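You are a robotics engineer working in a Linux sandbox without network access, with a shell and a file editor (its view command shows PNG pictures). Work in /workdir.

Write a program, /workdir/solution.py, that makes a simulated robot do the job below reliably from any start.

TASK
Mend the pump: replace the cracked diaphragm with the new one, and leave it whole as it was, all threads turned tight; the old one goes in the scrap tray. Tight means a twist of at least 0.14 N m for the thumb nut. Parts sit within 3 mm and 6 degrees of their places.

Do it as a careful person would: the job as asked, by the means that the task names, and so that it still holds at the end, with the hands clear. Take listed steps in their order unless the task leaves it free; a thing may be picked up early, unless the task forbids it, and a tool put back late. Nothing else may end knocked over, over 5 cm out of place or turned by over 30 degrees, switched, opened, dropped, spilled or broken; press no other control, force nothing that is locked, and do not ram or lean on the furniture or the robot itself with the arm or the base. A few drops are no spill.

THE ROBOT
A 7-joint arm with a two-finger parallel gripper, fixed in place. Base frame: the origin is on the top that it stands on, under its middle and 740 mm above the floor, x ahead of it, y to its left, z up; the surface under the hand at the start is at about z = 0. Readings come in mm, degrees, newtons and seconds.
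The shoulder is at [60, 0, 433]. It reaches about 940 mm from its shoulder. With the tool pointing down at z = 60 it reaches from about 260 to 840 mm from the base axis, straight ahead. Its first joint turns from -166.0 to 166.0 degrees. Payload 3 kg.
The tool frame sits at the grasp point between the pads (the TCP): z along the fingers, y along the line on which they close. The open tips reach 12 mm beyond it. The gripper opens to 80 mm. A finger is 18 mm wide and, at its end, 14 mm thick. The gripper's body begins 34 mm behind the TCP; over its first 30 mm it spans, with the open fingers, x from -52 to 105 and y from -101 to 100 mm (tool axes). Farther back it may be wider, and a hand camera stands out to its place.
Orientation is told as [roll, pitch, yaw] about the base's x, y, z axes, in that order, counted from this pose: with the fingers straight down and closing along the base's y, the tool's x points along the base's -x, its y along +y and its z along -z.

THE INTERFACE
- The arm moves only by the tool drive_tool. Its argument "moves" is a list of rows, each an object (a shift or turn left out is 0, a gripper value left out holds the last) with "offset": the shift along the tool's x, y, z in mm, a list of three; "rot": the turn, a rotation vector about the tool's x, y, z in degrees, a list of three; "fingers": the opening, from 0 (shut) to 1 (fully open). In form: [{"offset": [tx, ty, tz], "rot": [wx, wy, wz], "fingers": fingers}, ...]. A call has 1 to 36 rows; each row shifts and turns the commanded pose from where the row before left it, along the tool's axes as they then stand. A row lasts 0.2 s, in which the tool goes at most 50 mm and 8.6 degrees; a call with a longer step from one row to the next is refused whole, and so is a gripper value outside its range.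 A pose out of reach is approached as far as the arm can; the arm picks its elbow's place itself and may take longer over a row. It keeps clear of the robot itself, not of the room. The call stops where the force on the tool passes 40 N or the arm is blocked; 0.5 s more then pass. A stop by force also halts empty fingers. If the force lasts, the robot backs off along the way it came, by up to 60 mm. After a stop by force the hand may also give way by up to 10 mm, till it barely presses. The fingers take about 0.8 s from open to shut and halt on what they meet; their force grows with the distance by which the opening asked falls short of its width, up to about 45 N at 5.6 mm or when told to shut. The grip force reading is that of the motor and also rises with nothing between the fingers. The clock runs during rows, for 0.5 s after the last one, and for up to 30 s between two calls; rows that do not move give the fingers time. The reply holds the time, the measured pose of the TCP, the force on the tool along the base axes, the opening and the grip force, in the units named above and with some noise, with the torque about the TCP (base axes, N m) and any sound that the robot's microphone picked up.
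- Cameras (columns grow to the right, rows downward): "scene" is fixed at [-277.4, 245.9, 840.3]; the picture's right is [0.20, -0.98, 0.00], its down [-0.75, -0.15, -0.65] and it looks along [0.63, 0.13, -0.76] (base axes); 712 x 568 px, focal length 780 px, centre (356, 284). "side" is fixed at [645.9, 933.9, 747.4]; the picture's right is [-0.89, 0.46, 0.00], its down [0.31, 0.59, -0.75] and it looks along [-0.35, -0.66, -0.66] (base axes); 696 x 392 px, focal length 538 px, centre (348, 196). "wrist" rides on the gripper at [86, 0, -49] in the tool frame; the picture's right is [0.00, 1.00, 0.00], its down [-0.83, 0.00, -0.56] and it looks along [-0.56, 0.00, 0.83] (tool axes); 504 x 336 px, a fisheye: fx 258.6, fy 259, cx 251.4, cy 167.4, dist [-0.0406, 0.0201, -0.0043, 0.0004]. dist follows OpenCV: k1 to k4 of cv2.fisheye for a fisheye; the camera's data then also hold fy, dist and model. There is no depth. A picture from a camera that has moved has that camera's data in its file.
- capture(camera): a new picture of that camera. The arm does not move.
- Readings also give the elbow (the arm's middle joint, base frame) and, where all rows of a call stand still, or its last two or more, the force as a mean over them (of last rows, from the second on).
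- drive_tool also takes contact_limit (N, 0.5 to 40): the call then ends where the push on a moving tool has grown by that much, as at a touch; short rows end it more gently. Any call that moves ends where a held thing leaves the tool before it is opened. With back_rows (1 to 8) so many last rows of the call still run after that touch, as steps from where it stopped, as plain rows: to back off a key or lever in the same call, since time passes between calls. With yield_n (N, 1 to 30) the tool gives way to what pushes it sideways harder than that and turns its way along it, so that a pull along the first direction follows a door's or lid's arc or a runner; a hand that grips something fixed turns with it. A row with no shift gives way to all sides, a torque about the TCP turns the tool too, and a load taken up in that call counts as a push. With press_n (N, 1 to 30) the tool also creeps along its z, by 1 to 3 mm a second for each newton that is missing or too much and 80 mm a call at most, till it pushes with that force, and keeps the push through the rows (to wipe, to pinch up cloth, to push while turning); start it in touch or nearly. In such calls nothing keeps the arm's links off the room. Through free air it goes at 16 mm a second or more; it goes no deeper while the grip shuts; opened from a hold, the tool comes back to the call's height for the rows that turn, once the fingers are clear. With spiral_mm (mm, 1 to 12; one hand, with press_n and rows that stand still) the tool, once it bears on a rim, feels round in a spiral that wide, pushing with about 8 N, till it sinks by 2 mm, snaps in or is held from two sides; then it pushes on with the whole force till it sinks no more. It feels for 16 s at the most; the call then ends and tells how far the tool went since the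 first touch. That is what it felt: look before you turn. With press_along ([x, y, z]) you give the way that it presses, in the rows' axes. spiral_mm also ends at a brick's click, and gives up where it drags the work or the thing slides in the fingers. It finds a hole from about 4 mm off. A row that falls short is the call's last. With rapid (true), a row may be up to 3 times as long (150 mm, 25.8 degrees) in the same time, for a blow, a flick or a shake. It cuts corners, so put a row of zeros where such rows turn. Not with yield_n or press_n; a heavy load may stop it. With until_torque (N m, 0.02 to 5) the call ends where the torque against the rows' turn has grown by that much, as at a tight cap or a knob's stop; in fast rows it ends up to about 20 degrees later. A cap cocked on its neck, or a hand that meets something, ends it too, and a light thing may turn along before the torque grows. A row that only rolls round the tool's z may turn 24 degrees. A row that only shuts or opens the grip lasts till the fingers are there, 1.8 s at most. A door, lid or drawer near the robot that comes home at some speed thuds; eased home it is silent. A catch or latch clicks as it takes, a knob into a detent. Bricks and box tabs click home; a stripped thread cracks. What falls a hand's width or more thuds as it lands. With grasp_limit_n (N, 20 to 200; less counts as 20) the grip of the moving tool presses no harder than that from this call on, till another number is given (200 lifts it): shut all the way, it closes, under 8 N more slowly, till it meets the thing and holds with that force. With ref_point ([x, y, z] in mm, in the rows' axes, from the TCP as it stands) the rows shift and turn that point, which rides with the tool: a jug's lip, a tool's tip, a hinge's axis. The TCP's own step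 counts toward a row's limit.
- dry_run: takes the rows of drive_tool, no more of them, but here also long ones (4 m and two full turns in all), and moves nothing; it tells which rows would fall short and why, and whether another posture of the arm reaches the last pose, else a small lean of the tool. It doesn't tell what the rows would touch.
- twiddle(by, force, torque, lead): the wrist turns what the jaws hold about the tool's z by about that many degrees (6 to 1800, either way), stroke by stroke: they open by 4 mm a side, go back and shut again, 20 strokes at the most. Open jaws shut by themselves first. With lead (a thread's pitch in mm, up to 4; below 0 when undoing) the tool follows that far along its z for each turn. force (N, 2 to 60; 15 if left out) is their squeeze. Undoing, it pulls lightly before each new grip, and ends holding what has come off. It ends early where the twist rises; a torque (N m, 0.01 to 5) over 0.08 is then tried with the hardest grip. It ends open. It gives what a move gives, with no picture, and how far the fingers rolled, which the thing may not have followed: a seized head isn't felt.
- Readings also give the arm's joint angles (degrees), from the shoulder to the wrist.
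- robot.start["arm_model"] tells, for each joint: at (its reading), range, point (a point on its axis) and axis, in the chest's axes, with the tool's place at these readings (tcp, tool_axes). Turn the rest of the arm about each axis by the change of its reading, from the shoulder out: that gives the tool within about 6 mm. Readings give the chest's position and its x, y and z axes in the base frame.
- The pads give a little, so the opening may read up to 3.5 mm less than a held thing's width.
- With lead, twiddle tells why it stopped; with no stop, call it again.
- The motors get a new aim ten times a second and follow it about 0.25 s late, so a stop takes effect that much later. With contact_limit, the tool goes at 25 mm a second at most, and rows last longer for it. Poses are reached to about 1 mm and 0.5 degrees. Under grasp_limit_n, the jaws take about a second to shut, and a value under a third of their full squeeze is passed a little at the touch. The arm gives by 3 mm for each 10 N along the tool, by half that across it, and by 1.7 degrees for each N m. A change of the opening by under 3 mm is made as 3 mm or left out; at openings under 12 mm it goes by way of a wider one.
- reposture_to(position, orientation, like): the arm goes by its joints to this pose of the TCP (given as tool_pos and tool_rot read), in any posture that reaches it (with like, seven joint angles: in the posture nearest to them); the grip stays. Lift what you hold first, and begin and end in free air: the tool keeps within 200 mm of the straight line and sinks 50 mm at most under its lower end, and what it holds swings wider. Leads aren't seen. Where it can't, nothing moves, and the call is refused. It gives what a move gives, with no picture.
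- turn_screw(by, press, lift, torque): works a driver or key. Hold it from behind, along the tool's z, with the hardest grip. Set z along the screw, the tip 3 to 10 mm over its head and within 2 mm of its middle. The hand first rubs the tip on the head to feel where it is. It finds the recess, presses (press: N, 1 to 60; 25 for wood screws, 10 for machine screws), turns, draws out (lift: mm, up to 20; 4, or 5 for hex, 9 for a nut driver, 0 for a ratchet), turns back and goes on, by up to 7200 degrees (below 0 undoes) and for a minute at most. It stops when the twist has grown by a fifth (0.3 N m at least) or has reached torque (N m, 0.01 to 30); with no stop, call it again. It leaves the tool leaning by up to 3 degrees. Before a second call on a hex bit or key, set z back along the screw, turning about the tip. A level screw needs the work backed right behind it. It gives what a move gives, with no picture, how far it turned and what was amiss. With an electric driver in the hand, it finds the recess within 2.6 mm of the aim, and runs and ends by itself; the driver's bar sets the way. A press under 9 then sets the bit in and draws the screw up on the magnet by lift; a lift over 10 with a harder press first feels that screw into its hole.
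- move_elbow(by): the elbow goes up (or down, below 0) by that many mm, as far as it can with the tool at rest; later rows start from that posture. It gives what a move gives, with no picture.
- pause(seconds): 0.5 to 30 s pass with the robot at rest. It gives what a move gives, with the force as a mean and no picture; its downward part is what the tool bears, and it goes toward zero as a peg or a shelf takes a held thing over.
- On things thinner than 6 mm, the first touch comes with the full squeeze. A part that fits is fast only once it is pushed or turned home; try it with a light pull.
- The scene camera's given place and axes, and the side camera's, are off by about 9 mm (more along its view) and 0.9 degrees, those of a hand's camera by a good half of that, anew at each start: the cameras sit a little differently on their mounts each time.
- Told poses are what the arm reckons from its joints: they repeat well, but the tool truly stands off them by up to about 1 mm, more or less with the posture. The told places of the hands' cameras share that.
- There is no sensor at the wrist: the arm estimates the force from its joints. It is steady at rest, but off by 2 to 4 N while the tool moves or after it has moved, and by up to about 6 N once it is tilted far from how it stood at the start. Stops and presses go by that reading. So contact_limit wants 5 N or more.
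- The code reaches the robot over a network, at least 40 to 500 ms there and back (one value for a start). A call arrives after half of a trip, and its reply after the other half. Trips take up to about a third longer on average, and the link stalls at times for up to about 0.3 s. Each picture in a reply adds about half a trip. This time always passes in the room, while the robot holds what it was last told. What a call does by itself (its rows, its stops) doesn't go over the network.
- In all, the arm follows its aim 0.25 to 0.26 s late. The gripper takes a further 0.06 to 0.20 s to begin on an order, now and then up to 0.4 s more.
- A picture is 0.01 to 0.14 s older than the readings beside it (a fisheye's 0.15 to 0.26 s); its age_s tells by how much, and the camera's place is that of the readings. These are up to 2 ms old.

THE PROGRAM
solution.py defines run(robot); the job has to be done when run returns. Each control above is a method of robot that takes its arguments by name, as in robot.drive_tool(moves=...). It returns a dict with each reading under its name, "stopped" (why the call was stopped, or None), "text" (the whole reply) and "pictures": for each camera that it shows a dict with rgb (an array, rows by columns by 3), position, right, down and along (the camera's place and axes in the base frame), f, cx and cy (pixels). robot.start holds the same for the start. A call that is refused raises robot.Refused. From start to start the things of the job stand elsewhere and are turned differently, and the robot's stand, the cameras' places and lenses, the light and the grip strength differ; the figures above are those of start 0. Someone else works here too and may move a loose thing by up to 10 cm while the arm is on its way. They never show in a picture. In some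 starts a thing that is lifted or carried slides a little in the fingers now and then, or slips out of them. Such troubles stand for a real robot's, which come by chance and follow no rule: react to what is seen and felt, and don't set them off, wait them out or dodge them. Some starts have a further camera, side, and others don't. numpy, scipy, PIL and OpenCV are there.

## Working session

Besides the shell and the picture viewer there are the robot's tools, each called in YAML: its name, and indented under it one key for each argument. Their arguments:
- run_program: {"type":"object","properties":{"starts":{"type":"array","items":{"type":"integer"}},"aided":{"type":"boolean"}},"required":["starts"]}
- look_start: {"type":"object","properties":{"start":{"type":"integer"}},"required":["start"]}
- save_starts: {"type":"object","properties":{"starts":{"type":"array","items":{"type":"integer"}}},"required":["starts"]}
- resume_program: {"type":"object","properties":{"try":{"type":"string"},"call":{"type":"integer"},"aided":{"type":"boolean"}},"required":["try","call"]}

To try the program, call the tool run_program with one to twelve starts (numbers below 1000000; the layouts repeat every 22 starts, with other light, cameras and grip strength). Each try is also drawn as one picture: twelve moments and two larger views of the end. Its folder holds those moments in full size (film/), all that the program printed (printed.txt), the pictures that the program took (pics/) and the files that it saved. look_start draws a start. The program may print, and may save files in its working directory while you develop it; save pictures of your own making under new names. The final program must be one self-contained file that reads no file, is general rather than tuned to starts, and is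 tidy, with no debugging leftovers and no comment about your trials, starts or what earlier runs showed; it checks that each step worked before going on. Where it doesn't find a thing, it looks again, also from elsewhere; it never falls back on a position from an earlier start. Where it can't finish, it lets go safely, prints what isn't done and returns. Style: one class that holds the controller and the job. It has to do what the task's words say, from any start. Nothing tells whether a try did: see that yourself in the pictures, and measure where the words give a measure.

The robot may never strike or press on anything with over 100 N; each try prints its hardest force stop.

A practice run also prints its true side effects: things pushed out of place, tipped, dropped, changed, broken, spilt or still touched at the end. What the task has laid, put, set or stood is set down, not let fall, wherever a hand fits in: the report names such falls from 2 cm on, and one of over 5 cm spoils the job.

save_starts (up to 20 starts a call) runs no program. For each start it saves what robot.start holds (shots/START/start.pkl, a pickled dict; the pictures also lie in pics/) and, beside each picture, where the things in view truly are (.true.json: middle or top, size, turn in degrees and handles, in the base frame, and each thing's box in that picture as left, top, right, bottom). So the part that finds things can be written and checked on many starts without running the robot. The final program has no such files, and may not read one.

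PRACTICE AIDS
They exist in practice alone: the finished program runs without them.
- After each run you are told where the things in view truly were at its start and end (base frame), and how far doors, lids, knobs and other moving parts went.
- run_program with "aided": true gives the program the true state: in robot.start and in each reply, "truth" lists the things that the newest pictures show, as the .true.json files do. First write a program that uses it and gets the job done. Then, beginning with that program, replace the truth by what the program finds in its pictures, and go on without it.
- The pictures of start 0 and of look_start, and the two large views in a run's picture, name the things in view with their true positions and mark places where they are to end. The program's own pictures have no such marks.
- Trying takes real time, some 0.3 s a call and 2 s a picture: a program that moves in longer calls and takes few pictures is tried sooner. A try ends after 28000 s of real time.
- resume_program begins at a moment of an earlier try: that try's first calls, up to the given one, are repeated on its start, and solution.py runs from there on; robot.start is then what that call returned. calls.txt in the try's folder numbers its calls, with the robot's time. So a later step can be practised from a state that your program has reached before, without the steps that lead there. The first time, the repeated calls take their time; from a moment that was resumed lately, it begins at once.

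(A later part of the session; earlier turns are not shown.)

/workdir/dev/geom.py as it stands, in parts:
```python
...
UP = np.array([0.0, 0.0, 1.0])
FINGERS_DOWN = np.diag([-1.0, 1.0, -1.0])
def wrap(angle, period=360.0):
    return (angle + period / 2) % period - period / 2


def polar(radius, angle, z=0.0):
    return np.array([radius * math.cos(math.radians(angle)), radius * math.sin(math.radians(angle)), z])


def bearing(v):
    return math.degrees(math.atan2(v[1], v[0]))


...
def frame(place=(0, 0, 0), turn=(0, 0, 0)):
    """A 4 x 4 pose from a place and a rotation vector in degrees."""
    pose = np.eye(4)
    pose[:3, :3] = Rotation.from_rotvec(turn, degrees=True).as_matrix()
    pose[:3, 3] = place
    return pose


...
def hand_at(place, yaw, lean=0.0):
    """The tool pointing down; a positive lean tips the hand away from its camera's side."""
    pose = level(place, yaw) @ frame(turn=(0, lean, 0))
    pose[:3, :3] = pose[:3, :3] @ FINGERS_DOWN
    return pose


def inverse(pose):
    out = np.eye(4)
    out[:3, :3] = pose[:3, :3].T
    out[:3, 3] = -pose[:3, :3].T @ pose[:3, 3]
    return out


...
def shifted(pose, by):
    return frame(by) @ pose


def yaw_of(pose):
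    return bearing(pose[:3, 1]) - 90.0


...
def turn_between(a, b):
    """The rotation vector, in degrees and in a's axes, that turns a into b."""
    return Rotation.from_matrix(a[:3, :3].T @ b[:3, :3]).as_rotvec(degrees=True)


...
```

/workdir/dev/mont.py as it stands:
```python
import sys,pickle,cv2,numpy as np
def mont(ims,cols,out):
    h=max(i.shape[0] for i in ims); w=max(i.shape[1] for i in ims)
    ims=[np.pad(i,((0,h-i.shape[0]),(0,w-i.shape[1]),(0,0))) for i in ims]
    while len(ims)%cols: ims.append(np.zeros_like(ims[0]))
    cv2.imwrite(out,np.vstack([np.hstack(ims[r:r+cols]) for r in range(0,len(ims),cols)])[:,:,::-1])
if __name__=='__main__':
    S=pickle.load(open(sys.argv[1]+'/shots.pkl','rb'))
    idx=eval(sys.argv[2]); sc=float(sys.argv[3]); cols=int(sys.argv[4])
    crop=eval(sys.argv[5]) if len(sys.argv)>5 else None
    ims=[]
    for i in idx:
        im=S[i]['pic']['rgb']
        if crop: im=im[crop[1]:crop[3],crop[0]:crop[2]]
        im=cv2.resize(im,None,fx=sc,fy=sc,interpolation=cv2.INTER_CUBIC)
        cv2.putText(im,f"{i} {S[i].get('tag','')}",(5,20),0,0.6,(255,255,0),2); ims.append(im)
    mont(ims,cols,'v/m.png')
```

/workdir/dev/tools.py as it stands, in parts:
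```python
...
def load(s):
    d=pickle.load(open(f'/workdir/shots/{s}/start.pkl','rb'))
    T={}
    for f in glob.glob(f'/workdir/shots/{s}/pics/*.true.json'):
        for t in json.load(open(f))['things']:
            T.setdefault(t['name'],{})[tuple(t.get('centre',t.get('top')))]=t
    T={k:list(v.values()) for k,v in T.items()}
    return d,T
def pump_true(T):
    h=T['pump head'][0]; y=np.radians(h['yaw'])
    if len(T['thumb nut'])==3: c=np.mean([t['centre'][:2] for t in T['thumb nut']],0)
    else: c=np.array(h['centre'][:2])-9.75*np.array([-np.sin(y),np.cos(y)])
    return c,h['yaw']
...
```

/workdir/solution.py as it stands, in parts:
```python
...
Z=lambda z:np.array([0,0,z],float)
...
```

View /workdir/start0/pics/000_scene.png

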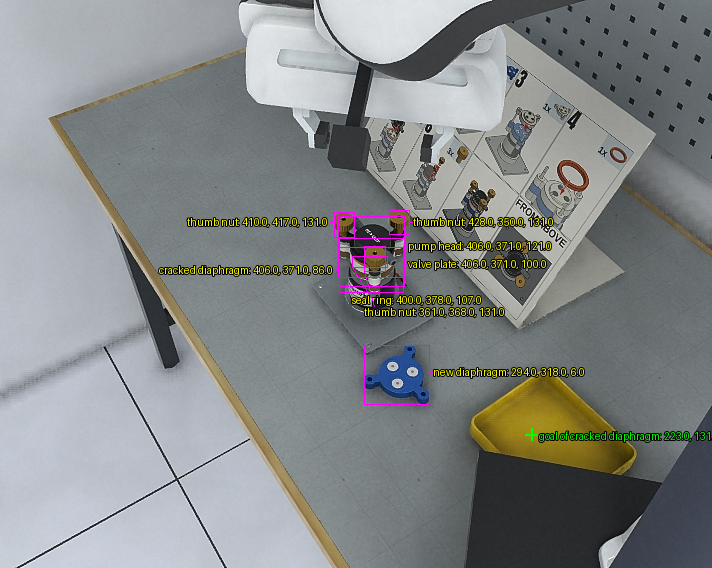

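```bash
cd /workdir && ls runs/009_start5 runs/009_start5/film; cat runs/009_start5/printed.txt | cut -c1-220; tail -70 runs/009_start5/calls.txt | cut -c1-160 | head -30
```

```text
runs/009_start5:
calls.txt
film
film.png
pics
printed.txt
shots.pkl
solution.py

runs/009_start5/film:
00_0s.png
01_22s.png
02_52s.png
03_73s.png
04_90s.png
05_120s.png
06_146s.png
07_195s.png
08_231s.png
09_271s.png
10_338s.png
11_385s.png
over t 325.4 [549.4, 99.3, 143.8] [2.4, -0.2, 52.7] F [-1.2, -1.2, -1.6] T [-0.02, -0.21, 0.07] w 67.3 g 0.0 q7 -89.6 
new (2.5, 0) t 327.6 [549.2, 99.1, 134.0] [2.4, -0.2, 52.7] F [-1.3, -0.1, -2.4] T [0.05, 0.1, 0.17] w 67.3 g 0.1 q7 -90.1 
 seat t 330.5 [547.6, 100.1, 92.1] [2.4, -0.2, 52.6] F [0.1, -1.7, -1.9] T [0.28, 0.04, -0.02] w 67.3 g 0.0 q7 -91.8 
[([268.0, 47.0, 6.0], 179.0, 0)]
over t 343.1 [498.7, 15.7, 139.8] [-0.5, 0.7, 29.9] F [-0.6, -1.4, -0.4] T [0.15, 0.0, 0.11] w 0.0 g 29.4 q7 -78.9 
valve (-2, 0) t 345.3 [499.7, 15.8, 130.9] [-0.5, 0.6, 29.9] F [-1.3, -1.8, -0.3] T [0.18, -0.08, 0.16] w 0.0 g 30.2 q7 -79.6 
 seat t 347.6 [498.5, 15.1, 100.5] [-0.6, 0.6, 29.9] F [0.5, 0.2, -1.5] T [0.06, 0.28, -0.09] w 0.0 g 29.5 q7 -81.6 
[([370.0, -95.0, 8.0], 0.0, 0)] [([370.0, -104.0, 15.0], 0.0, 0)]
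over t 362.5 [501.1, 15.6, 140.7] [-0.5, 0.6, 29.9] F [0.0, 0.9, -0.9] T [0.09, 0.09, 0.05] w 55.4 g 38.3 q7 -78.8 
head (0, 0) t 364.8 [501.2, 15.2, 131.1] [-0.5, 0.7, 29.9] F [-2.5, -0.9, -1.0] T [-0.04, 0.02, 0.24] w 55.4 g 39.1 q7 -79.3 
 seat t 366.2 [501.1, 15.4, 117.9] [-0.5, 0.7, 29.8] F [-3.4, -0.1, -0.4] T [-0.2, -0.05, 0.0] w 55.4 g 38.3 q7 -80.2 
[([500.0, 24.0, 92.0], 0.0, 0)]
nut touch t 384.4 [466.9, -3.0, 148.7] [1.3, -1.2, -160.1] F [1.6, 1.2, -2.4] T [-0.07, 0.22, 0.11] w 24.1 g 39.4 q7 -209.3 
[([467.0, -3.0, 138.0], 17.0, 3), ([670.0, -45.0, 13.0], -140.0, 0), ([590.0, -160.0, 13.0], -152.0, 0)]
146 298.6 s drive_tool
147 300.7 s drive_tool
148 300.8 s capture
149 301.7 s drive_tool
150 301.9 s capture
151 302.9 s drive_tool
152 305.2 s drive_tool
153 305.3 s capture
154 306.2 s drive_tool
155 306.4 s capture
156 307.3 s drive_tool
157 309.6 s drive_tool
158 309.7 s capture
159 310.6 s drive_tool
160 310.8 s capture
161 311.7 s drive_tool
162 312.5 s drive_tool
163 316.2 s drive_tool
164 317.6 s drive_tool
165 317.7 s capture
166 319.9 s drive_tool
167 320.9 s drive_tool
168 322.5 s drive_tool
169 324.5 s drive_tool
170 325.4 s drive_tool
171 325.5 s capture
172 327.6 s drive_tool
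173 330.5 s drive_tool
174 331.4 s drive_tool
175 332.4 s drive_tool
```

```bash
cd /workdir && python3 - <<'E'
import pickle
S=pickle.load(open('runs/009_start5/shots.pkl','rb'))
for i,s in enumerate(S): print(i,s['tag'],s['pos'],s['rot'],s['w'])
E
python3 dev/mont.py runs/009_start5 "[0,1,2,3]" 1 2
```

```text
0 new before [308.8, 52.2, 60.6] [0.3, 0.0, 52.0] 69.7
1 new over [549.4, 99.3, 143.8] [2.4, -0.2, 52.7] 67.3
2 new in [547.5, 96.5, 177.6] [2.4, -0.3, 52.6] 67.3
3 valve before [471.8, -60.8, 64.2] [2.5, 0.0, 52.7] 70.4
4 valve over [498.7, 15.7, 139.8] [-0.5, 0.7, 29.9] 0.0
5 valve in [500.8, 15.9, 173.3] [-0.5, 0.5, 29.9] 67.7
6 head before [499.8, -159.7, 64.0] [-0.5, 0.7, 29.9] 70.7
7 head over [501.1, 15.6, 140.7] [-0.5, 0.6, 29.9] 55.4
8 head in [501.9, 16.6, 174.5] [-0.5, 0.6, 29.8] 68.3
9 nut before [631.8, -105.5, 73.5] [-0.2, 0.6, 34.2] 40.5
10 nut over [467.0, -3.1, 154.2] [1.1, -0.7, -160.2] 24.1
11 nut on [466.9, -3.0, 148.7] [1.3, -1.2, -160.1] 24.1
```

View /workdir/v/m.png

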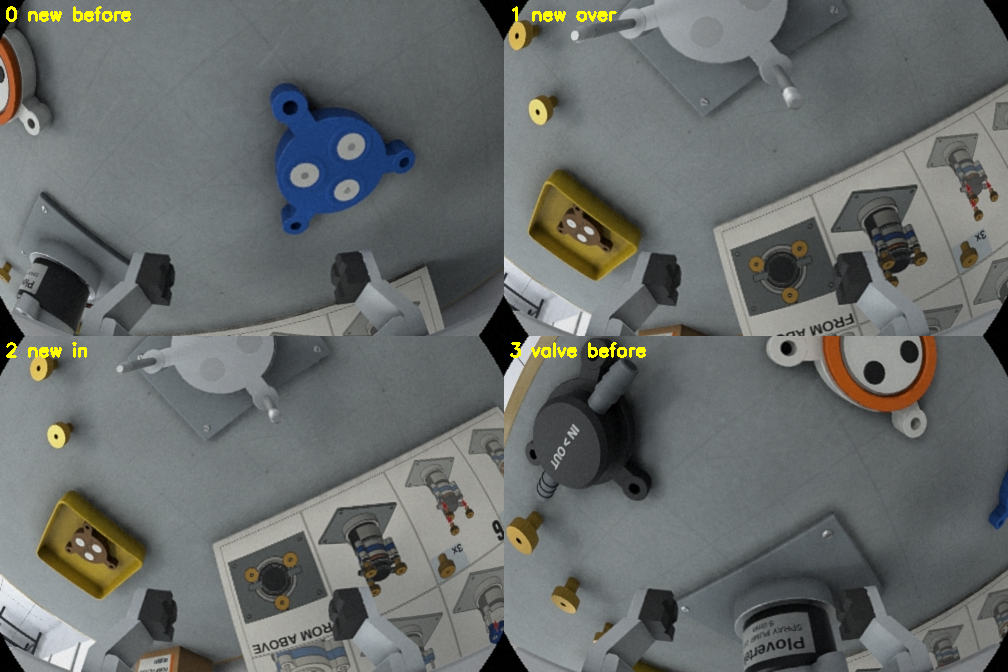

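```bash
cd /workdir && cat > dev/arm0.py <<'E'
import pickle
class Arm:
    def __init__(self, robot):
        self.robot = robot
        self.shots = []; self.logf = open('log.txt', 'w')
        self.read(robot.start)
        self.aim = self.tool

    def log(self, tag, *more):
        r = self.reply
        print(tag, r['time'], r['tool_pos'], r['tool_rot'], 'F', r['ft_force'], 'T', r['wrist_torque'][2], 'w', r['gripper_width'], 'g', r['grip_force'],
              'q', r['joint angles'][2], r['joint angles'][6], (r['stopped'] or '')[:70], *more, file=self.logf, flush=True)
    def extra(self): return self.reply['text'].split('chest axes')[-1].split('\n', 1)[1:]
    def shot(self, tag):
        c = self.robot.capture(camera='wrist'); self.truth = c.get('truth') or []
        self.shots.append(dict(tag=tag, cam='wrist', pic=c['pictures']['wrist'], pos=self.reply['tool_pos'], rot=self.reply['tool_rot'], w=self.width, truth=self.truth))
    def tr(self, name): return [(t['centre'], t['yaw'], t['tilt']) for t in self.truth if t['name'] == name]

    def read(self, reply):
        self.reply = reply
        self.tool = frame(reply['tool_pos'])
        self.tool[:3, :3] = Rotation.from_euler('xyz', reply['tool_rot'], degrees=True).as_matrix() @ FINGERS_DOWN
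        self.force, self.width = np.array(reply['ft_force']), reply['gripper_width']

    def drive(self, rows, trust=0.5, **options):
        self.read(self.robot.drive_tool(moves=rows, **options))
        for row in rows:
            self.aim = self.aim @ frame(row.get('offset', (0, 0, 0)), row.get('rot', (0, 0, 0)))
        miss, twist = (inverse(self.aim) @ self.tool)[:3, 3], turn_between(self.aim, self.tool)
        arrived = not self.reply['stopped'] and np.linalg.norm(miss) < 6 and np.linalg.norm(twist) < 4
        self.aim = self.aim @ frame(trust * miss, trust * twist) if arrived else self.tool
        return arrived

    def wrist_turn(self, goal):
        swing = wrap(bearing(goal[:3, 3] - [60, 0, 0]) - bearing(self.aim[:3, 3] - [60, 0, 0]))
        joint = self.reply['joint angles'][6] + swing
        turn = yaw_of(goal) - yaw_of(self.aim)
        return joint - (-45 + wrap(joint - turn + 45))

    def rows_to(self, goal, step=45.0, start=None, turn=None):
        start = self.aim if start is None else start
        turn = self.wrist_turn(goal) if turn is None else turn
        rest = turn_between(frame(turn=(0, 0, turn)) @ start, goal)
        way = goal[:3, 3] - start[:3, 3]
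        count = max(1, math.ceil(max(np.linalg.norm(way) / step, (abs(turn) + np.linalg.norm(rest)) / 8.4)))
        rows, last = [], start
        for part in np.arange(1, count + 1) / count:
            pose = frame(turn=(0, 0, part * turn)) @ start @ frame(turn=part * rest)
            pose[:3, 3] = start[:3, 3] + part * way
            rows.append({'offset': (inverse(last) @ pose)[:3, 3].tolist(), 'rot': turn_between(last, pose).tolist()})
            last = pose
        return rows

    def move(self, goal, step=45.0, opening=None, **options):
        rows = self.rows_to(goal, step)
        if opening is not None:
            rows = [dict(row, fingers=opening / 80) for row in rows]
        ok = all(self.drive(rows[i:i + 36], **options) for i in range(0, len(rows), 36))
        if not ok and not self.reply['stopped']: self.log('SHORT', self.extra())
        return ok

    def fingers(self, opening, **options):
        self.drive([{'fingers': opening / 80}], trust=0, **options)
E
cat > dev/exp1.py <<'E'
def run(robot):
    a = Arm(robot); a.drive([{}]); a.aim = a.tool
    c0 = np.array([500.5, 15.1, 0]); Z = lambda z: UP * z
    az = lambda p: bearing(np.array(p) - [60, 0, 0])
    def pick(p, z, y, w, name):
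        p = np.array([*p[:2], 0.])
        a.move(hand_at(p + Z(190), y), opening=w); a.log('over ' + name); a.move(hand_at(p + Z(z + 40), y)); a.shot(name + ' before')
        a.move(hand_at(p + Z(z + 15), y), 10); a.move(hand_at(p + Z(z), y), 5); a.log('at'); a.fingers(0); a.log('grip'); a.shot(name + ' gripped')
        a.move(hand_at(p + Z(190), y)); a.shot(name + ' held'); a.log('held', a.tr(name))
    def insert(zb, dz, y, off, name):
        c = c0 + [*off, 0]
        for z in (140, 133, 128): a.move(hand_at(c + Z(z + dz), y), 4, trust=0.7); a.log(' step')
        a.shot(name + ' over')
        ok = a.move(hand_at(c + Z(119 + dz), y), 1.5, contact_limit=8, trust=0); a.log(f'{name} {off}'); a.shot(name + ' try'); a.log('  ', a.tr(name))
        if not ok: a.move(shifted(a.tool, Z(8))); return False
        a.move(hand_at(c + Z(zb + dz - 5), y), 4, contact_limit=12, trust=0); a.log(' seat'); return True
    try:
        nd = np.array([264.2, 60.8, 0])
        a.move(hand_at([400, 30, 190], 60)); a.log('mid')
        good = []
        for y in (29, -31, 89, 149, -91):
            g = hand_at(nd + Z(190), y)
            rows = a.rows_to(g); rows += a.rows_to(hand_at(nd + Z(13), y), start=g, turn=0)
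            t = robot.dry_run(moves=rows)['text']; print(y, len(rows), t[:330], file=a.logf)
            if 'every row' in t: good.append(y)
        y = good[0] if good else 89
        pick(nd, 13.5, y, 70, 'new diaphragm')
        a.move(hand_at(c0 + Z(190), y + 1)); a.log('back')
        a.read(robot.move_elbow(by=200)); a.log('elbow', a.reply['elbow'], a.extra())
        for off in ((3, 0), (0, 2.3), (1.7, 0), (0, 1), (0, 0)):
            if insert(80, 13.5, y + 1, off, 'new diaphragm'): break
        a.fingers(68); a.move(hand_at(c0 + Z(175), y + 1)); a.shot('new in'); a.log('in', a.tr('new diaphragm'))
        pick([370.3, -104.6], 13.5, 30, 70, 'valve plate')
        a.move(hand_at(c0 + Z(190), 30))
        for off, dy in (((0, 0), 4), ((0, 0), 2.5), ((0, -1.5), 0), ((0, 0), 0)):
            if insert(92, 13.5, 30 + dy, off, 'valve plate'): break
        a.fingers(68); a.move(hand_at(c0 + Z(175), 30)); a.shot('valve in'); a.log('in', a.tr('valve plate'), a.tr('seal ring'))
        pick([500, -160], 13.5, 30, 70, 'pump head')
        a.move(hand_at(c0 + Z(190), 30))
        for off in ((0, 0), (0.7, 0), (-0.7, 0)):
            if insert(109, 13.5, 30, off, 'pump head'): break
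        a.fingers(68); a.move(hand_at(c0 + Z(175), 30)); a.shot('head in'); a.log('in', a.tr('pump head'))
    finally: pickle.dump(a.shots, open('shots.pkl', 'wb'))
E
cat dev/geom.py dev/arm0.py dev/exp1.py > solution.py
```

```text
(no output)
```

resume_program:
  try: "008_start5"
  call: 161
  aided: true

```text
start 5: the program ran to its end; ended at 402 s after 82 calls; force stops 0; side effects: none; picture: runs/010_start5/film.png
truly, at the start (base frame, mm): new diaphragm middle [264.0, 51.0, 6.0], turned 179.0 degrees; valve plate middle [500.0, 25.0, 100.0], turned 0.0 degrees; seal ring middle [500.0, 15.0, 107.0], turned 0.0 degrees; pump head middle [500.0, 25.0, 121.0], turned 0.0 degrees; thumb nut middle [500.0, 55.0, 131.0], turned 0.0 degrees; thumb nut middle [465.0, -5.0, 131.0], turned 0.0 degrees; thumb nut middle [535.0, -5.0, 131.0], turned 0.0 degrees; cracked diaphragm middle [500.0, 25.0, 86.0], turned 0.0 degrees; scrap top [800.0, 65.0, 4.0], turned 3.0 degrees; leaflet middle [458.0, 295.0, 133.0], turned -9.0 degrees
truly, at the end (base frame, mm): new diaphragm middle [504.0, 4.0, 86.0], turned -180.0 degrees; valve plate middle [500.0, 24.0, 100.0], turned 0.0 degrees; seal ring middle [500.0, 14.0, 107.0], turned 0.0 degrees; pump head middle [501.0, 24.0, 121.0], turned 0.0 degrees; thumb nut middle [631.0, -105.0, 13.0], turned -148.0 degrees; thumb nut middle [670.0, -45.0, 13.0], turned -140.0 degrees; thumb nut middle [590.0, -160.0, 13.0], turned -152.0 degrees; cracked diaphragm middle [785.0, 74.0, 10.0], turned 0.0 degrees; scrap top [800.0, 65.0, 4.0], turned 3.0 degrees; leaflet middle [458.0, 295.0, 133.0], turned -9.0 degrees; scrap tray middle [800.0, 65.0, 14.0], turned 3.0 degrees
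```

```bash
cd /workdir && cut -c1-420 runs/010_start5/log.txt; python3 dev/mont.py runs/010_start5 "range(len(S))" 0.6 5
```

```text
mid 315.4 [399.8, 29.4, 189.6] [-0.1, -0.2, 59.8] F [-1.3, -0.9, 0.7] T -0.08 w 69.7 g 0.2 q 40.2 -55.9 
29 8 would fall short: row 3, 4 (row 3: joint 4 at its end (1 is at the shoulder); short by 12.0 mm and 3.0 degrees; another posture of the arm reaches the last pose)
-31 15 would fall short: row 8, 9, 10, 11 (row 8: joint 4 at its end (1 is at the shoulder); short by 8.0 mm and 5.0 degrees; another posture of the arm reaches the last pose)
89 8 would fall short: row 3, 4 (row 3: joint 4 at its end (1 is at the shoulder); short by 12.0 mm and 2.0 degrees; another posture of the arm reaches the last pose)
149 15 would fall short: row 8, 9, 10, 11 (row 8: joint 4 at its end (1 is at the shoulder); short by 8.0 mm and 5.0 degrees; another posture of the arm reaches the last pose)
-91 22 would fall short: row 13, 14, 15, 16, 17, 18 (row 13: joint 4 at its end (1 is at the shoulder); short by 7.0 mm and 6.0 degrees; another posture of the arm reaches the last pose)
SHORT 318.5 [309.9, 49.8, 189.7] [0.0, -0.2, 79.5] F [0.3, 0.3, -1.9] T 0.0 w 69.7 g 0.0 q 90.9 -119.8  []
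over new diaphragm 318.5 [309.9, 49.8, 189.7] [0.0, -0.2, 79.5] F [0.3, 0.3, -1.9] T 0.0 w 69.7 g 0.0 q 90.9 -119.8 
at 322.6 [264.8, 60.8, 13.8] [0.0, -0.2, 88.9] F [-0.2, -0.4, -0.2] T 0.08 w 69.7 g 0.1 q 139.7 -142.5 
grip 324.4 [264.8, 60.9, 13.9] [0.0, -0.2, 88.9] F [-0.2, -0.3, -0.1] T 0.09 w 55.8 g 38.7 q 139.7 -142.5 
SHORT 327.2 [264.0, 61.1, 146.0] [0.0, -0.1, 89.0] F [-1.1, 0.7, -2.9] T -0.03 w 55.8 g 38.7 q 137.3 -140.7  []
held 327.2 [264.0, 61.1, 146.0] [0.0, -0.1, 89.0] F [-1.1, 0.7, -2.9] T -0.03 w 55.8 g 38.7 q 137.3 -140.7  [([264.0, 51.0, 138.0], 180.0, 0)]
back 329.3 [500.3, 15.9, 190.7] [-0.3, 0.1, 90.2] F [-1.7, 1.0, -1.4] T 0.05 w 55.8 g 38.9 q 118.4 -123.1 
elbow 330.8 [500.2, 16.0, 191.1] [-0.4, 0.1, 90.2] F [-0.8, -0.8, -2.3] T -0.06 w 55.8 g 38.3 q 142.1 -104.8  [196.0, 61.2, 723.0] []
 step 333.5 [503.4, 16.1, 153.5] [0.0, 0.3, 90.1] F [0.1, 0.6, -1.2] T 0.07 w 55.8 g 38.1 q 141.5 -118.6 
 step 334.5 [503.2, 15.7, 146.5] [0.0, -0.4, 90.1] F [-0.7, 1.3, -1.0] T -0.07 w 55.8 g 39.1 q 141.9 -122.3 
 step 335.6 [503.1, 15.4, 142.0] [0.0, -0.2, 90.2] F [-0.1, 1.0, -1.0] T 0.21 w 55.8 g 38.7 q 142.7 -122.9 
new diaphragm (3, 0) 338.0 [503.8, 14.9, 132.2] [0.0, 0.5, 90.1] F [0.1, 0.9, -0.5] T 0.18 w 55.8 g 39.2 q 142.1 -125.3 
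   338.0 [503.8, 14.9, 132.2] [0.0, 0.5, 90.1] F [0.1, 0.9, -0.5] T 0.18 w 55.8 g 39.2 q 142.1 -125.3  [([504.0, 4.0, 125.0], -179.0, 1)]
 seat 341.3 [503.8, 14.8, 93.8] [0.0, 0.2, 90.1] F [-1.2, 0.8, 0.6] T 0.05 w 55.8 g 38.8 q 142.1 -136.2 stopped in row 11: the force on the tool changed by as much as was ask
in 343.4 [500.1, 15.4, 175.0] [-0.1, 0.2, 90.0] F [0.1, -1.6, -2.6] T 0.01 w 67.7 g 0.0 q 124.4 -124.0  [([504.0, 4.0, 86.0], -180.0, 0)]
over valve plate 345.9 [370.0, -103.8, 189.8] [0.0, 0.1, 29.6] F [0.2, 0.3, -1.4] T 0.04 w 70.7 g 0.1 q 94.4 -88.7 
at 350.4 [370.7, -104.4, 13.4] [0.1, 0.0, 29.8] F [-0.9, 0.6, -1.9] T 0.13 w 70.7 g 0.0 q 140.4 -121.9 
grip 351.9 [370.7, -104.3, 13.5] [0.1, 0.0, 29.8] F [-0.8, 0.5, -1.9] T 0.13 w 55.8 g 38.3 q 140.4 -121.8 
held 353.7 [370.3, -104.6, 190.0] [0.0, 0.2, 30.3] F [0.4, -0.1, -1.9] T -0.01 w 55.8 g 38.5 q 95.0 -91.9  [([369.0, -95.0, 184.0], 0.0, 0)]
 step 358.0 [500.5, 15.3, 154.4] [0.0, 0.1, 33.7] F [-0.3, -1.5, -1.2] T 0.0 w 55.8 g 38.5 q 120.3 -77.3 
 step 359.1 [500.6, 15.4, 146.5] [0.0, 0.1, 34.2] F [0.3, -1.0, -2.1] T 0.06 w 55.8 g 37.5 q 122.0 -78.7 
 step 360.1 [500.6, 15.2, 141.3] [0.0, 0.1, 34.2] F [-1.1, -1.9, -2.4] T 0.01 w 55.8 g 38.6 q 123.0 -79.4 
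valve plate (0, 0) 362.0 [501.3, 15.3, 137.6] [0.0, 0.1, 34.2] F [-1.2, -1.2, -1.1] T 0.19 w 55.8 g 37.6 q 123.7 -79.8 stopped in row 5: the force on the tool changed by as much as was aske
   362.0 [501.3, 15.3, 137.6] [0.0, 0.1, 34.2] F [-1.2, -1.2, -1.1] T 0.19 w 55.8 g 37.6 q 123.7 -79.8 stopped in row 5: the force on the tool changed by as much as was aske [([500.0, 24.0, 132.0], 4.0, 0)]
 step 364.3 [500.2, 14.3, 153.3] [0.1, -0.3, 32.2] F [-0.4, 0.9, -2.4] T -0.07 w 55.8 g 38.4 q 120.4 -76.8 
 step 365.3 [500.2, 15.4, 146.7] [0.0, -0.3, 32.3] F [-0.7, -0.3, -2.2] T 0.2 w 55.8 g 38.4 q 121.8 -77.6 
 step 366.4 [500.4, 14.9, 141.7] [-0.1, 0.2, 32.8] F [-0.5, 0.1, -2.9] T 0.02 w 55.8 g 38.1 q 122.7 -78.0 
valve plate (0, 0) 368.6 [500.9, 15.2, 136.8] [0.0, 0.0, 32.5] F [-1.0, 0.5, -1.0] T 0.08 w 55.8 g 38.6 q 123.7 -78.5 stopped in row 6: the force on the tool changed by as much as was aske
   368.6 [500.9, 15.2, 136.8] [0.0, 0.0, 32.5] F [-1.0, 0.5, -1.0] T 0.08 w 55.8 g 38.6 q 123.7 -78.5 stopped in row 6: the force on the tool changed by as much as was aske [([500.0, 24.0, 131.0], 3.0, 0)]
 step 370.9 [500.5, 13.5, 153.7] [0.0, 0.0, 29.9] F [0.8, -1.1, -1.7] T -0.1 w 55.8 g 37.8 q 119.9 -74.3 
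 step 371.9 [500.4, 13.5, 147.0] [0.0, 0.0, 29.9] F [0.0, -1.1, -1.3] T 0.21 w 55.8 g 37.6 q 121.3 -75.1 
 step 373.0 [500.4, 13.5, 141.1] [0.0, 0.1, 29.9] F [0.2, -1.0, -0.7] T 0.06 w 55.8 g 37.8 q 122.5 -75.8 
valve plate (0, -1.5) 375.1 [500.3, 14.2, 132.2] [0.0, 0.0, 29.9] F [1.3, 2.2, 0.5] T 0.08 w 55.8 g 38.4 q 124.2 -76.8 
   375.1 [500.3, 14.2, 132.2] [0.0, 0.0, 29.9] F [1.3, 2.2, 0.5] T 0.08 w 55.8 g 38.4 q 124.2 -76.8  [([499.0, 24.0, 127.0], 0.0, 0)]
 seat 377.6 [500.5, 14.2, 105.2] [0.0, 0.0, 29.9] F [-0.2, -0.1, -0.1] T 0.23 w 55.8 g 38.2 q 128.7 -79.8 stopped in row 8: the force on the tool changed by as much as was aske
in 379.8 [499.5, 15.1, 174.8] [0.0, -0.1, 30.4] F [1.1, -0.3, -0.5] T 0.03 w 67.7 g 0.0 q 114.9 -72.4  [([499.0, 24.0, 100.0], 0.0, 0)] [([500.0, 14.0, 107.0], 0.0, 0)]
over pump head 381.6 [499.6, -161.2, 190.7] [0.1, 0.0, 30.1] F [-0.1, 0.6, -2.5] T 0.07 w 70.7 g 0.1 q 113.0 -91.8 
at 385.9 [499.9, -160.1, 13.0] [-0.4, -0.1, 30.1] F [0.1, 0.0, -1.4] T 0.05 w 70.7 g 0.0 q 134.9 -106.7 
grip 387.7 [499.9, -160.1, 13.0] [-0.5, -0.1, 30.1] F [0.2, 0.1, -1.3] T 0.06 w 55.4 g 39.3 q 134.9 -106.7 
held 389.4 [498.8, -159.9, 189.6] [-0.1, -0.3, 30.0] F [0.2, -0.9, -1.2] T -0.01 w 55.4 g 37.9 q 109.8 -94.7  [([499.0, -150.0, 188.0], 0.0, 0)]
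 step 393.7 [501.2, 14.9, 153.3] [-0.1, 0.1, 30.0] F [0.6, 0.0, -1.2] T 0.04 w 55.4 g 37.8 q 115.6 -76.6 
 step 394.7 [500.2, 15.7, 146.4] [-0.1, 0.1, 29.9] F [-0.2, -0.2, -1.7] T -0.02 w 55.4 g 38.4 q 116.9 -77.2 
 step 395.8 [500.5, 14.6, 141.6] [0.4, -0.3, 30.0] F [-0.3, 0.3, -2.1] T -0.13 w 55.4 g 37.7 q 117.9 -78.4 
pump head (0, 0) 398.1 [500.4, 14.5, 132.4] [-0.1, 0.1, 29.9] F [1.0, -1.1, -1.8] T -0.13 w 55.4 g 38.1 q 119.5 -78.6 
   398.1 [500.4, 14.5, 132.4] [-0.1, 0.1, 29.9] F [1.0, -1.1, -1.8] T -0.13 w 55.4 g 38.1 q 119.5 -78.6  [([500.0, 24.0, 131.0], 0.0, 1)]
 seat 400.0 [500.9, 14.9, 122.1] [-0.2, 0.1, 30.0] F [-0.7, -0.4, -0.5] T 0.05 w 55.4 g 38.2 q 121.3 -79.5 stopped in row 4: the force on the tool changed by as much as was aske
in 402.1 [499.9, 15.1, 174.1] [0.3, 0.0, 30.0] F [-0.3, 0.0, -0.6] T 0.07 w 68.3 g 0.0 q 111.3 -74.9  [([501.0, 24.0, 121.0], 0.0, 0)]
```

View /workdir/v/m.png

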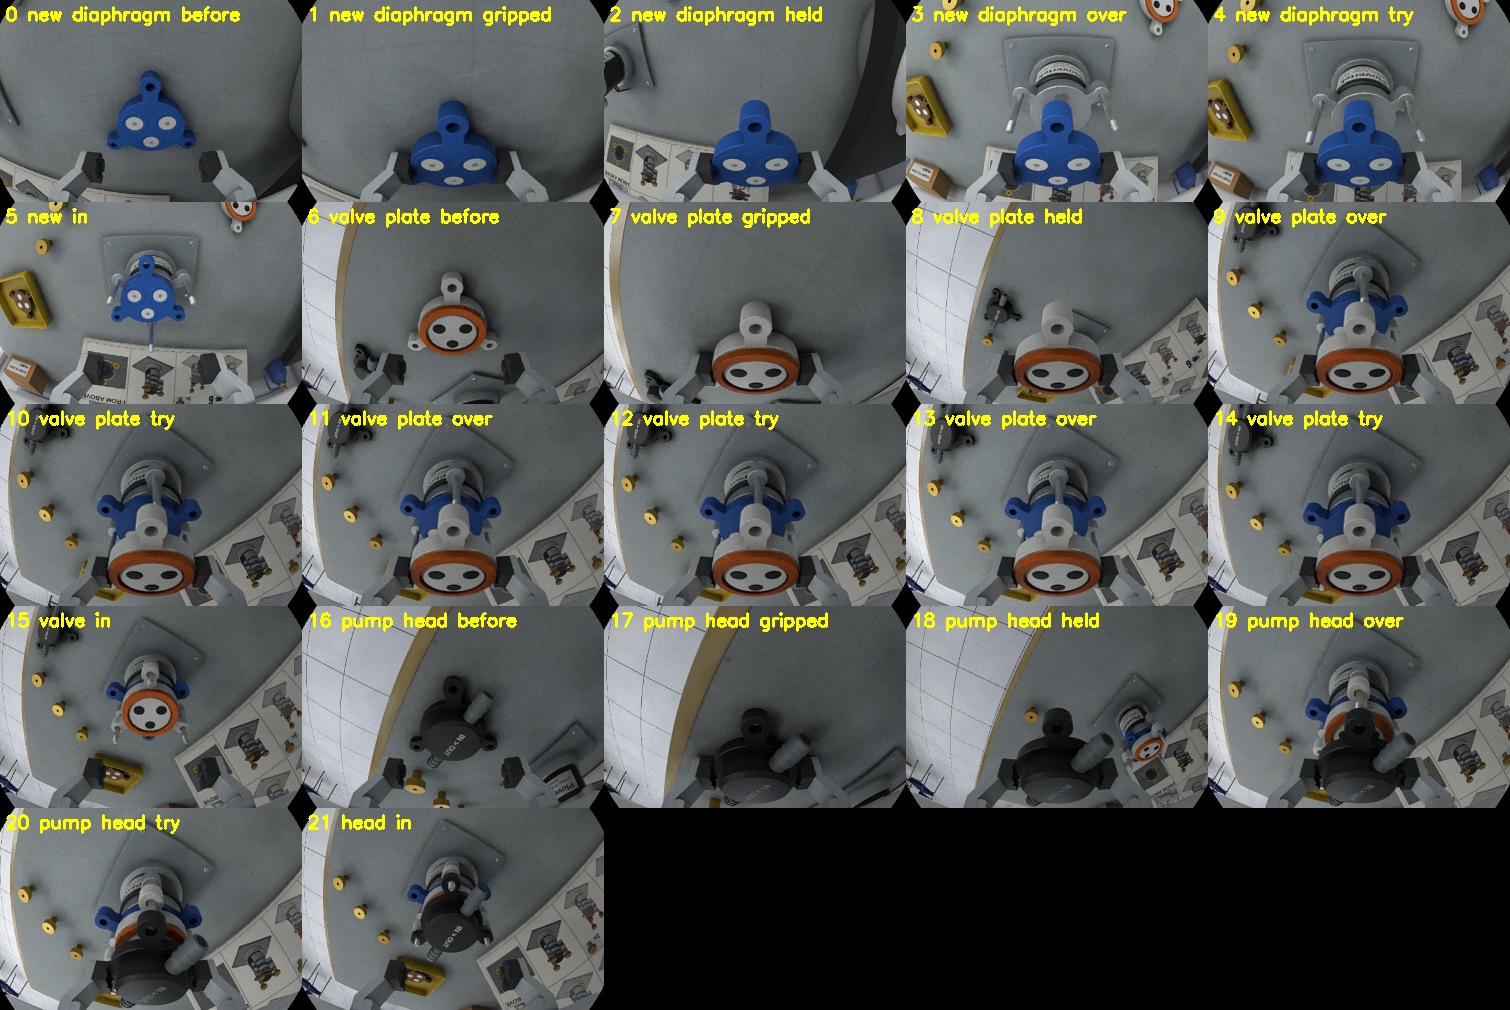

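```bash
cd /workdir
python3 - <<'E'
import sys; sys.path.insert(0,'dev')
from tools import *
for s in range(22):
    d,T=load(s); c,psi=pump_true(T); f=lambda p:(int(np.hypot(p[0]-60,p[1])),int(np.degrees(np.arctan2(p[1],p[0]-60))))
    nd=T.get('new diaphragm'); tr=T.get('scrap') or T.get('scrap tray')
    print(s,c.round(),psi,'pump',f(c),'new',nd and f(nd[0]['centre']),'tray',tr and f(tr[0].get('top',tr[0].get('centre'))), list(d['pictures']))
E
cat > dev/exp2.py <<'E'
def run(robot):
    a = Arm(robot); T = robot.start['truth']; Z = lambda z: UP * z
    nuts = [np.array([*t['centre'][:2], 0.]) for t in T if t['name'] == 'thumb nut']; c0 = np.mean(nuts, 0)
    psi = [t['yaw'] for t in T if t['name'] == 'pump head'][0]
    mode = 'A' if abs(c0[0] - 500) + abs(c0[1] - 15) < 3 else 'B'
    az = lambda p: bearing(np.array(p) - [60, 0, 0])
    def back(st, z, way):
        a.drive([{'fingers': 33 / 80}] + [{'rot': [0, 0, -24 * way]}] * 13)
        a.move(hand_at(st + Z(z), az(st) + 45 + 156 * way))
    try:
        a.move(hand_at(c0 + Z(260), az(c0)))
        for k in range(3):
            st = c0 + polar(40, psi + 90 + 120 * k); y0 = az(st) + 45 - 156
            a.move(hand_at(st + Z(175), y0), opening=34); a.move(hand_at(st + Z(155), y0), 12); a.move(hand_at(st + Z(144.5), y0), 12); a.log('at nut %d' % k)
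            for i in range(10):
                a.drive([{'fingers': 0}] + [{'rot': [0, 0, -24], 'offset': [0, 0, -0.8 * 24 / 360]}] * 13, trust=0)
                if i >= 6:
                    a.drive([{'offset': [0, 0, -1.5]}] * 2 + [{}, {}], trust=0); a.log('pull')
                    if a.force[2] > -6: break
                    a.drive([{'offset': [0, 0, 1.5]}] * 2, trust=0)
                back(st, 144.5, -1)
            a.move(shifted(a.aim, Z(25)), 10); a.shot('held'); a.log('held', a.tr('thumb nut'))
            y1 = az(st) + 45 + 156
            off = np.array([(0, 0, 0), (1.0, 0, 0), (0, 1.6, 0)][k]) * (mode == 'A')
            for z in (165, 158, 152): a.move(hand_at(st + off + Z(z), y1), 4, trust=0.7)
            a.move(hand_at(st + off + Z(138), y1), 1.0, contact_limit=6, trust=0); a.shot('touch'); a.log('touch', a.tr('thumb nut'))
            n = 5 if mode == 'A' else 9
            for i in range(n):
                opt = {}
                if mode == 'B' and k == 0: opt = dict(until_torque=0.3)
                if mode == 'B': opt['grasp_limit_n'] = 20 if k == 1 else 200
                rows = [{'rot': [0, 0, 24], 'offset': [0, 0, 0.8 * 24 / 360]}] * 13
                if i == 0: a.drive([{'offset': [0, 0, 1.0]}] + rows + [{}, {}], trust=0, **opt)
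                else: a.drive([{'fingers': 0}] + rows + [{}, {}], trust=0, **opt)
                a.log('stroke %d' % i, a.extra(), a.reply.get('sound'))
                stop = a.reply['stopped']
                back(st, 144.5, 1); a.shot('s'); a.log('  back', sorted(a.tr('thumb nut'), key=lambda t: math.dist(t[0][:2], st[:2]))[0])
                if stop: break
            if mode == 'A':
                a.move(hand_at(st + Z(144.5), az(st) + 45))
                for i in range(3):
                    a.read(robot.twiddle(by=720, force=15, torque=0.25, lead=0.8)); a.aim = a.tool; a.shot('tw')
                    a.log('twiddle', list(a.reply), a.reply['text'][:300], a.extra(), sorted(a.tr('thumb nut'), key=lambda t: math.dist(t[0][:2], st[:2]))[0])
                    if a.reply['stopped']: break
            a.move(shifted(a.tool, Z(35)))
    finally: pickle.dump(a.shots, open('shots.pkl', 'wb'))
E
cat dev/geom.py dev/arm0.py dev/exp2.py > solution.py
```

```text
0 [400. 378.] -135.0 pump (508, 48) new (394, 53) tray (209, 38) ['scene', 'wrist', 'side']
1 [237. 400.] 45.0 pump (436, 66) new (437, 50) tray (737, 61) ['scene', 'wrist', 'side']
2 [471. 307.] -135.0 pump (512, 36) new (808, 37) tray (240, 14) ['scene', 'wrist', 'side']
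3 [471. 307.] -135.0 pump (512, 36) new (370, 34) tray (240, 14) ['scene', 'wrist', 'side']
4 [307. 258.] 45.0 pump (357, 46) new (212, 6) tray (660, 50) ['scene', 'wrist', 'side']
5 [500.  15.] 0.0 pump (440, 1) new (210, 14) tray (742, 5) ['scene', 'wrist', 'side']
6 [350. 115.] 0.0 pump (311, 21) new (424, 27) tray (612, 15) ['scene', 'wrist', 'side']
7 [400. 378.] -135.0 pump (508, 48) new (634, 46) tray (209, 38) ['scene', 'wrist', 'side']
8 [329. 449.] -135.0 pump (523, 59) new (494, 47) tray (221, 65) ['scene', 'wrist', 'side']
9 [500.  15.] 0.0 pump (440, 1) new (211, -16) tray (742, 5) ['scene', 'wrist', 'side']
10 [471. 307.] -135.0 pump (512, 36) new (725, 41) tray (240, 14) ['scene', 'wrist', 'side']
11 [471. 307.] -135.0 pump (512, 36) new (661, 47) tray (240, 14) ['scene', 'wrist', 'side']
12 [400. 378.] -135.0 pump (508, 48) new (644, 48) tray (209, 38) ['scene', 'wrist', 'side']
13 [343. 365.] 45.0 pump (461, 52) new (319, 49) tray (765, 53) ['scene', 'wrist', 'side']
14 [471. 307.] -135.0 pump (512, 36) new (500, 24) tray (240, 14) ['scene', 'wrist', 'side']
15 [471. 307.] -135.0 pump (512, 36) new (774, 38) tray (240, 14) ['scene', 'wrist', 'side']
16 [450. -85.] 0.0 pump (399, -12) new (266, -28) tray (690, -2) ['scene', 'wrist', 'side']
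17 [400. 378.] -135.0 pump (508, 48) new (624, 50) tray (209, 38) ['scene', 'wrist', 'side']
18 [237. 329.] 45.0 pump (373, 61) new (397, 40) tray (676, 58) ['scene', 'wrist', 'side']
19 [350. 115.] 0.0 pump (311, 21) new (327, 42) tray (612, 15) ['scene', 'wrist', 'side']
20 [ 85. 500.] 90.0 pump (500, 87) new (350, 97) tray (800, 91) ['scene', 'wrist', 'side']
21 [237. 329.] 45.0 pump (373, 61) new (500, 59) tray (676, 58) ['scene', 'wrist', 'side']
```

run_program:
  starts: [5,2]
  aided: true

```text
start 5: the program ran to its end; ended at 523 s after 147 calls; force stops 8, the hardest at 68 N; side effects: none; picture: runs/011_start5/film.png
truly, at the start (base frame, mm): new diaphragm middle [264.0, 51.0, 6.0], turned 179.0 degrees; valve plate middle [500.0, 25.0, 100.0], turned 0.0 degrees; seal ring middle [500.0, 15.0, 107.0], turned 0.0 degrees; pump head middle [500.0, 25.0, 121.0], turned 0.0 degrees; thumb nut middle [500.0, 55.0, 131.0], turned 0.0 degrees; thumb nut middle [465.0, -5.0, 131.0], turned 0.0 degrees; thumb nut middle [535.0, -5.0, 131.0], turned 0.0 degrees; cracked diaphragm middle [500.0, 25.0, 86.0], turned 0.0 degrees; scrap top [800.0, 65.0, 4.0], turned 3.0 degrees; leaflet middle [458.0, 295.0, 133.0], turned -9.0 degrees
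truly, at the end (base frame, mm): new diaphragm middle [264.0, 51.0, 6.0], turned 179.0 degrees; valve plate middle [499.0, 25.0, 100.0], turned 0.0 degrees; seal ring middle [500.0, 16.0, 107.0], turned 1.0 degrees; pump head middle [499.0, 25.0, 120.0], turned 0.0 degrees; thumb nut middle [500.0, 55.0, 135.0], turned 149.0 degrees; thumb nut middle [465.0, -5.0, 133.0], turned -60.0 degrees; thumb nut middle [535.0, -5.0, 131.0], turned 17.0 degrees; cracked diaphragm middle [499.0, 25.0, 86.0], turned 0.0 degrees; scrap top [800.0, 65.0, 4.0], turned 3.0 degrees; leaflet middle [458.0, 295.0, 133.0], turned -9.0 degrees; scrap tray middle [800.0, 65.0, 14.0], turned 3.0 degrees

start 2: the program ran to its end; ended at 436 s after 164 calls; force stops 4, the hardest at 52 N; side effects: none; picture: runs/011_start2/film.png
truly, at the start (base frame, mm): new diaphragm middle [699.0, 495.0, 6.0], turned 20.0 degrees; valve plate middle [477.0, 301.0, 100.0], turned -135.0 degrees; seal ring middle [470.0, 307.0, 107.0], turned -135.0 degrees; pump head middle [477.0, 301.0, 121.0], turned -135.0 degrees; thumb nut middle [499.0, 279.0, 131.0], turned -135.0 degrees; thumb nut middle [481.0, 346.0, 131.0], turned -135.0 degrees; thumb nut middle [432.0, 297.0, 131.0], turned -135.0 degrees; cracked diaphragm middle [477.0, 301.0, 86.0], turned -135.0 degrees; scrap top [293.0, 60.0, 4.0], turned -132.0 degrees; leaflet middle [625.0, 107.0, 133.0], turned -133.0 degrees; scrap tray middle [293.0, 60.0, 14.0], turned -132.0 degrees
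truly, at the end (base frame, mm): new diaphragm middle [699.0, 495.0, 6.0], turned 20.0 degrees; valve plate middle [477.0, 300.0, 100.0], turned -135.0 degrees; seal ring middle [470.0, 307.0, 107.0], turned -135.0 degrees; pump head middle [478.0, 300.0, 121.0], turned -135.0 degrees; thumb nut middle [499.0, 279.0, 133.0], turned -108.0 degrees; thumb nut middle [481.0, 346.0, 131.0], turned -135.0 degrees; thumb nut middle [432.0, 297.0, 131.0], turned -135.0 degrees; cracked diaphragm middle [478.0, 301.0, 86.0], turned -135.0 degrees; scrap top [293.0, 60.0, 4.0], turned -132.0 degrees; leaflet middle [625.0, 107.0, 133.0], turned -133.0 degrees; scrap tray middle [293.0, 60.0, 14.0], turned -132.0 degrees
```

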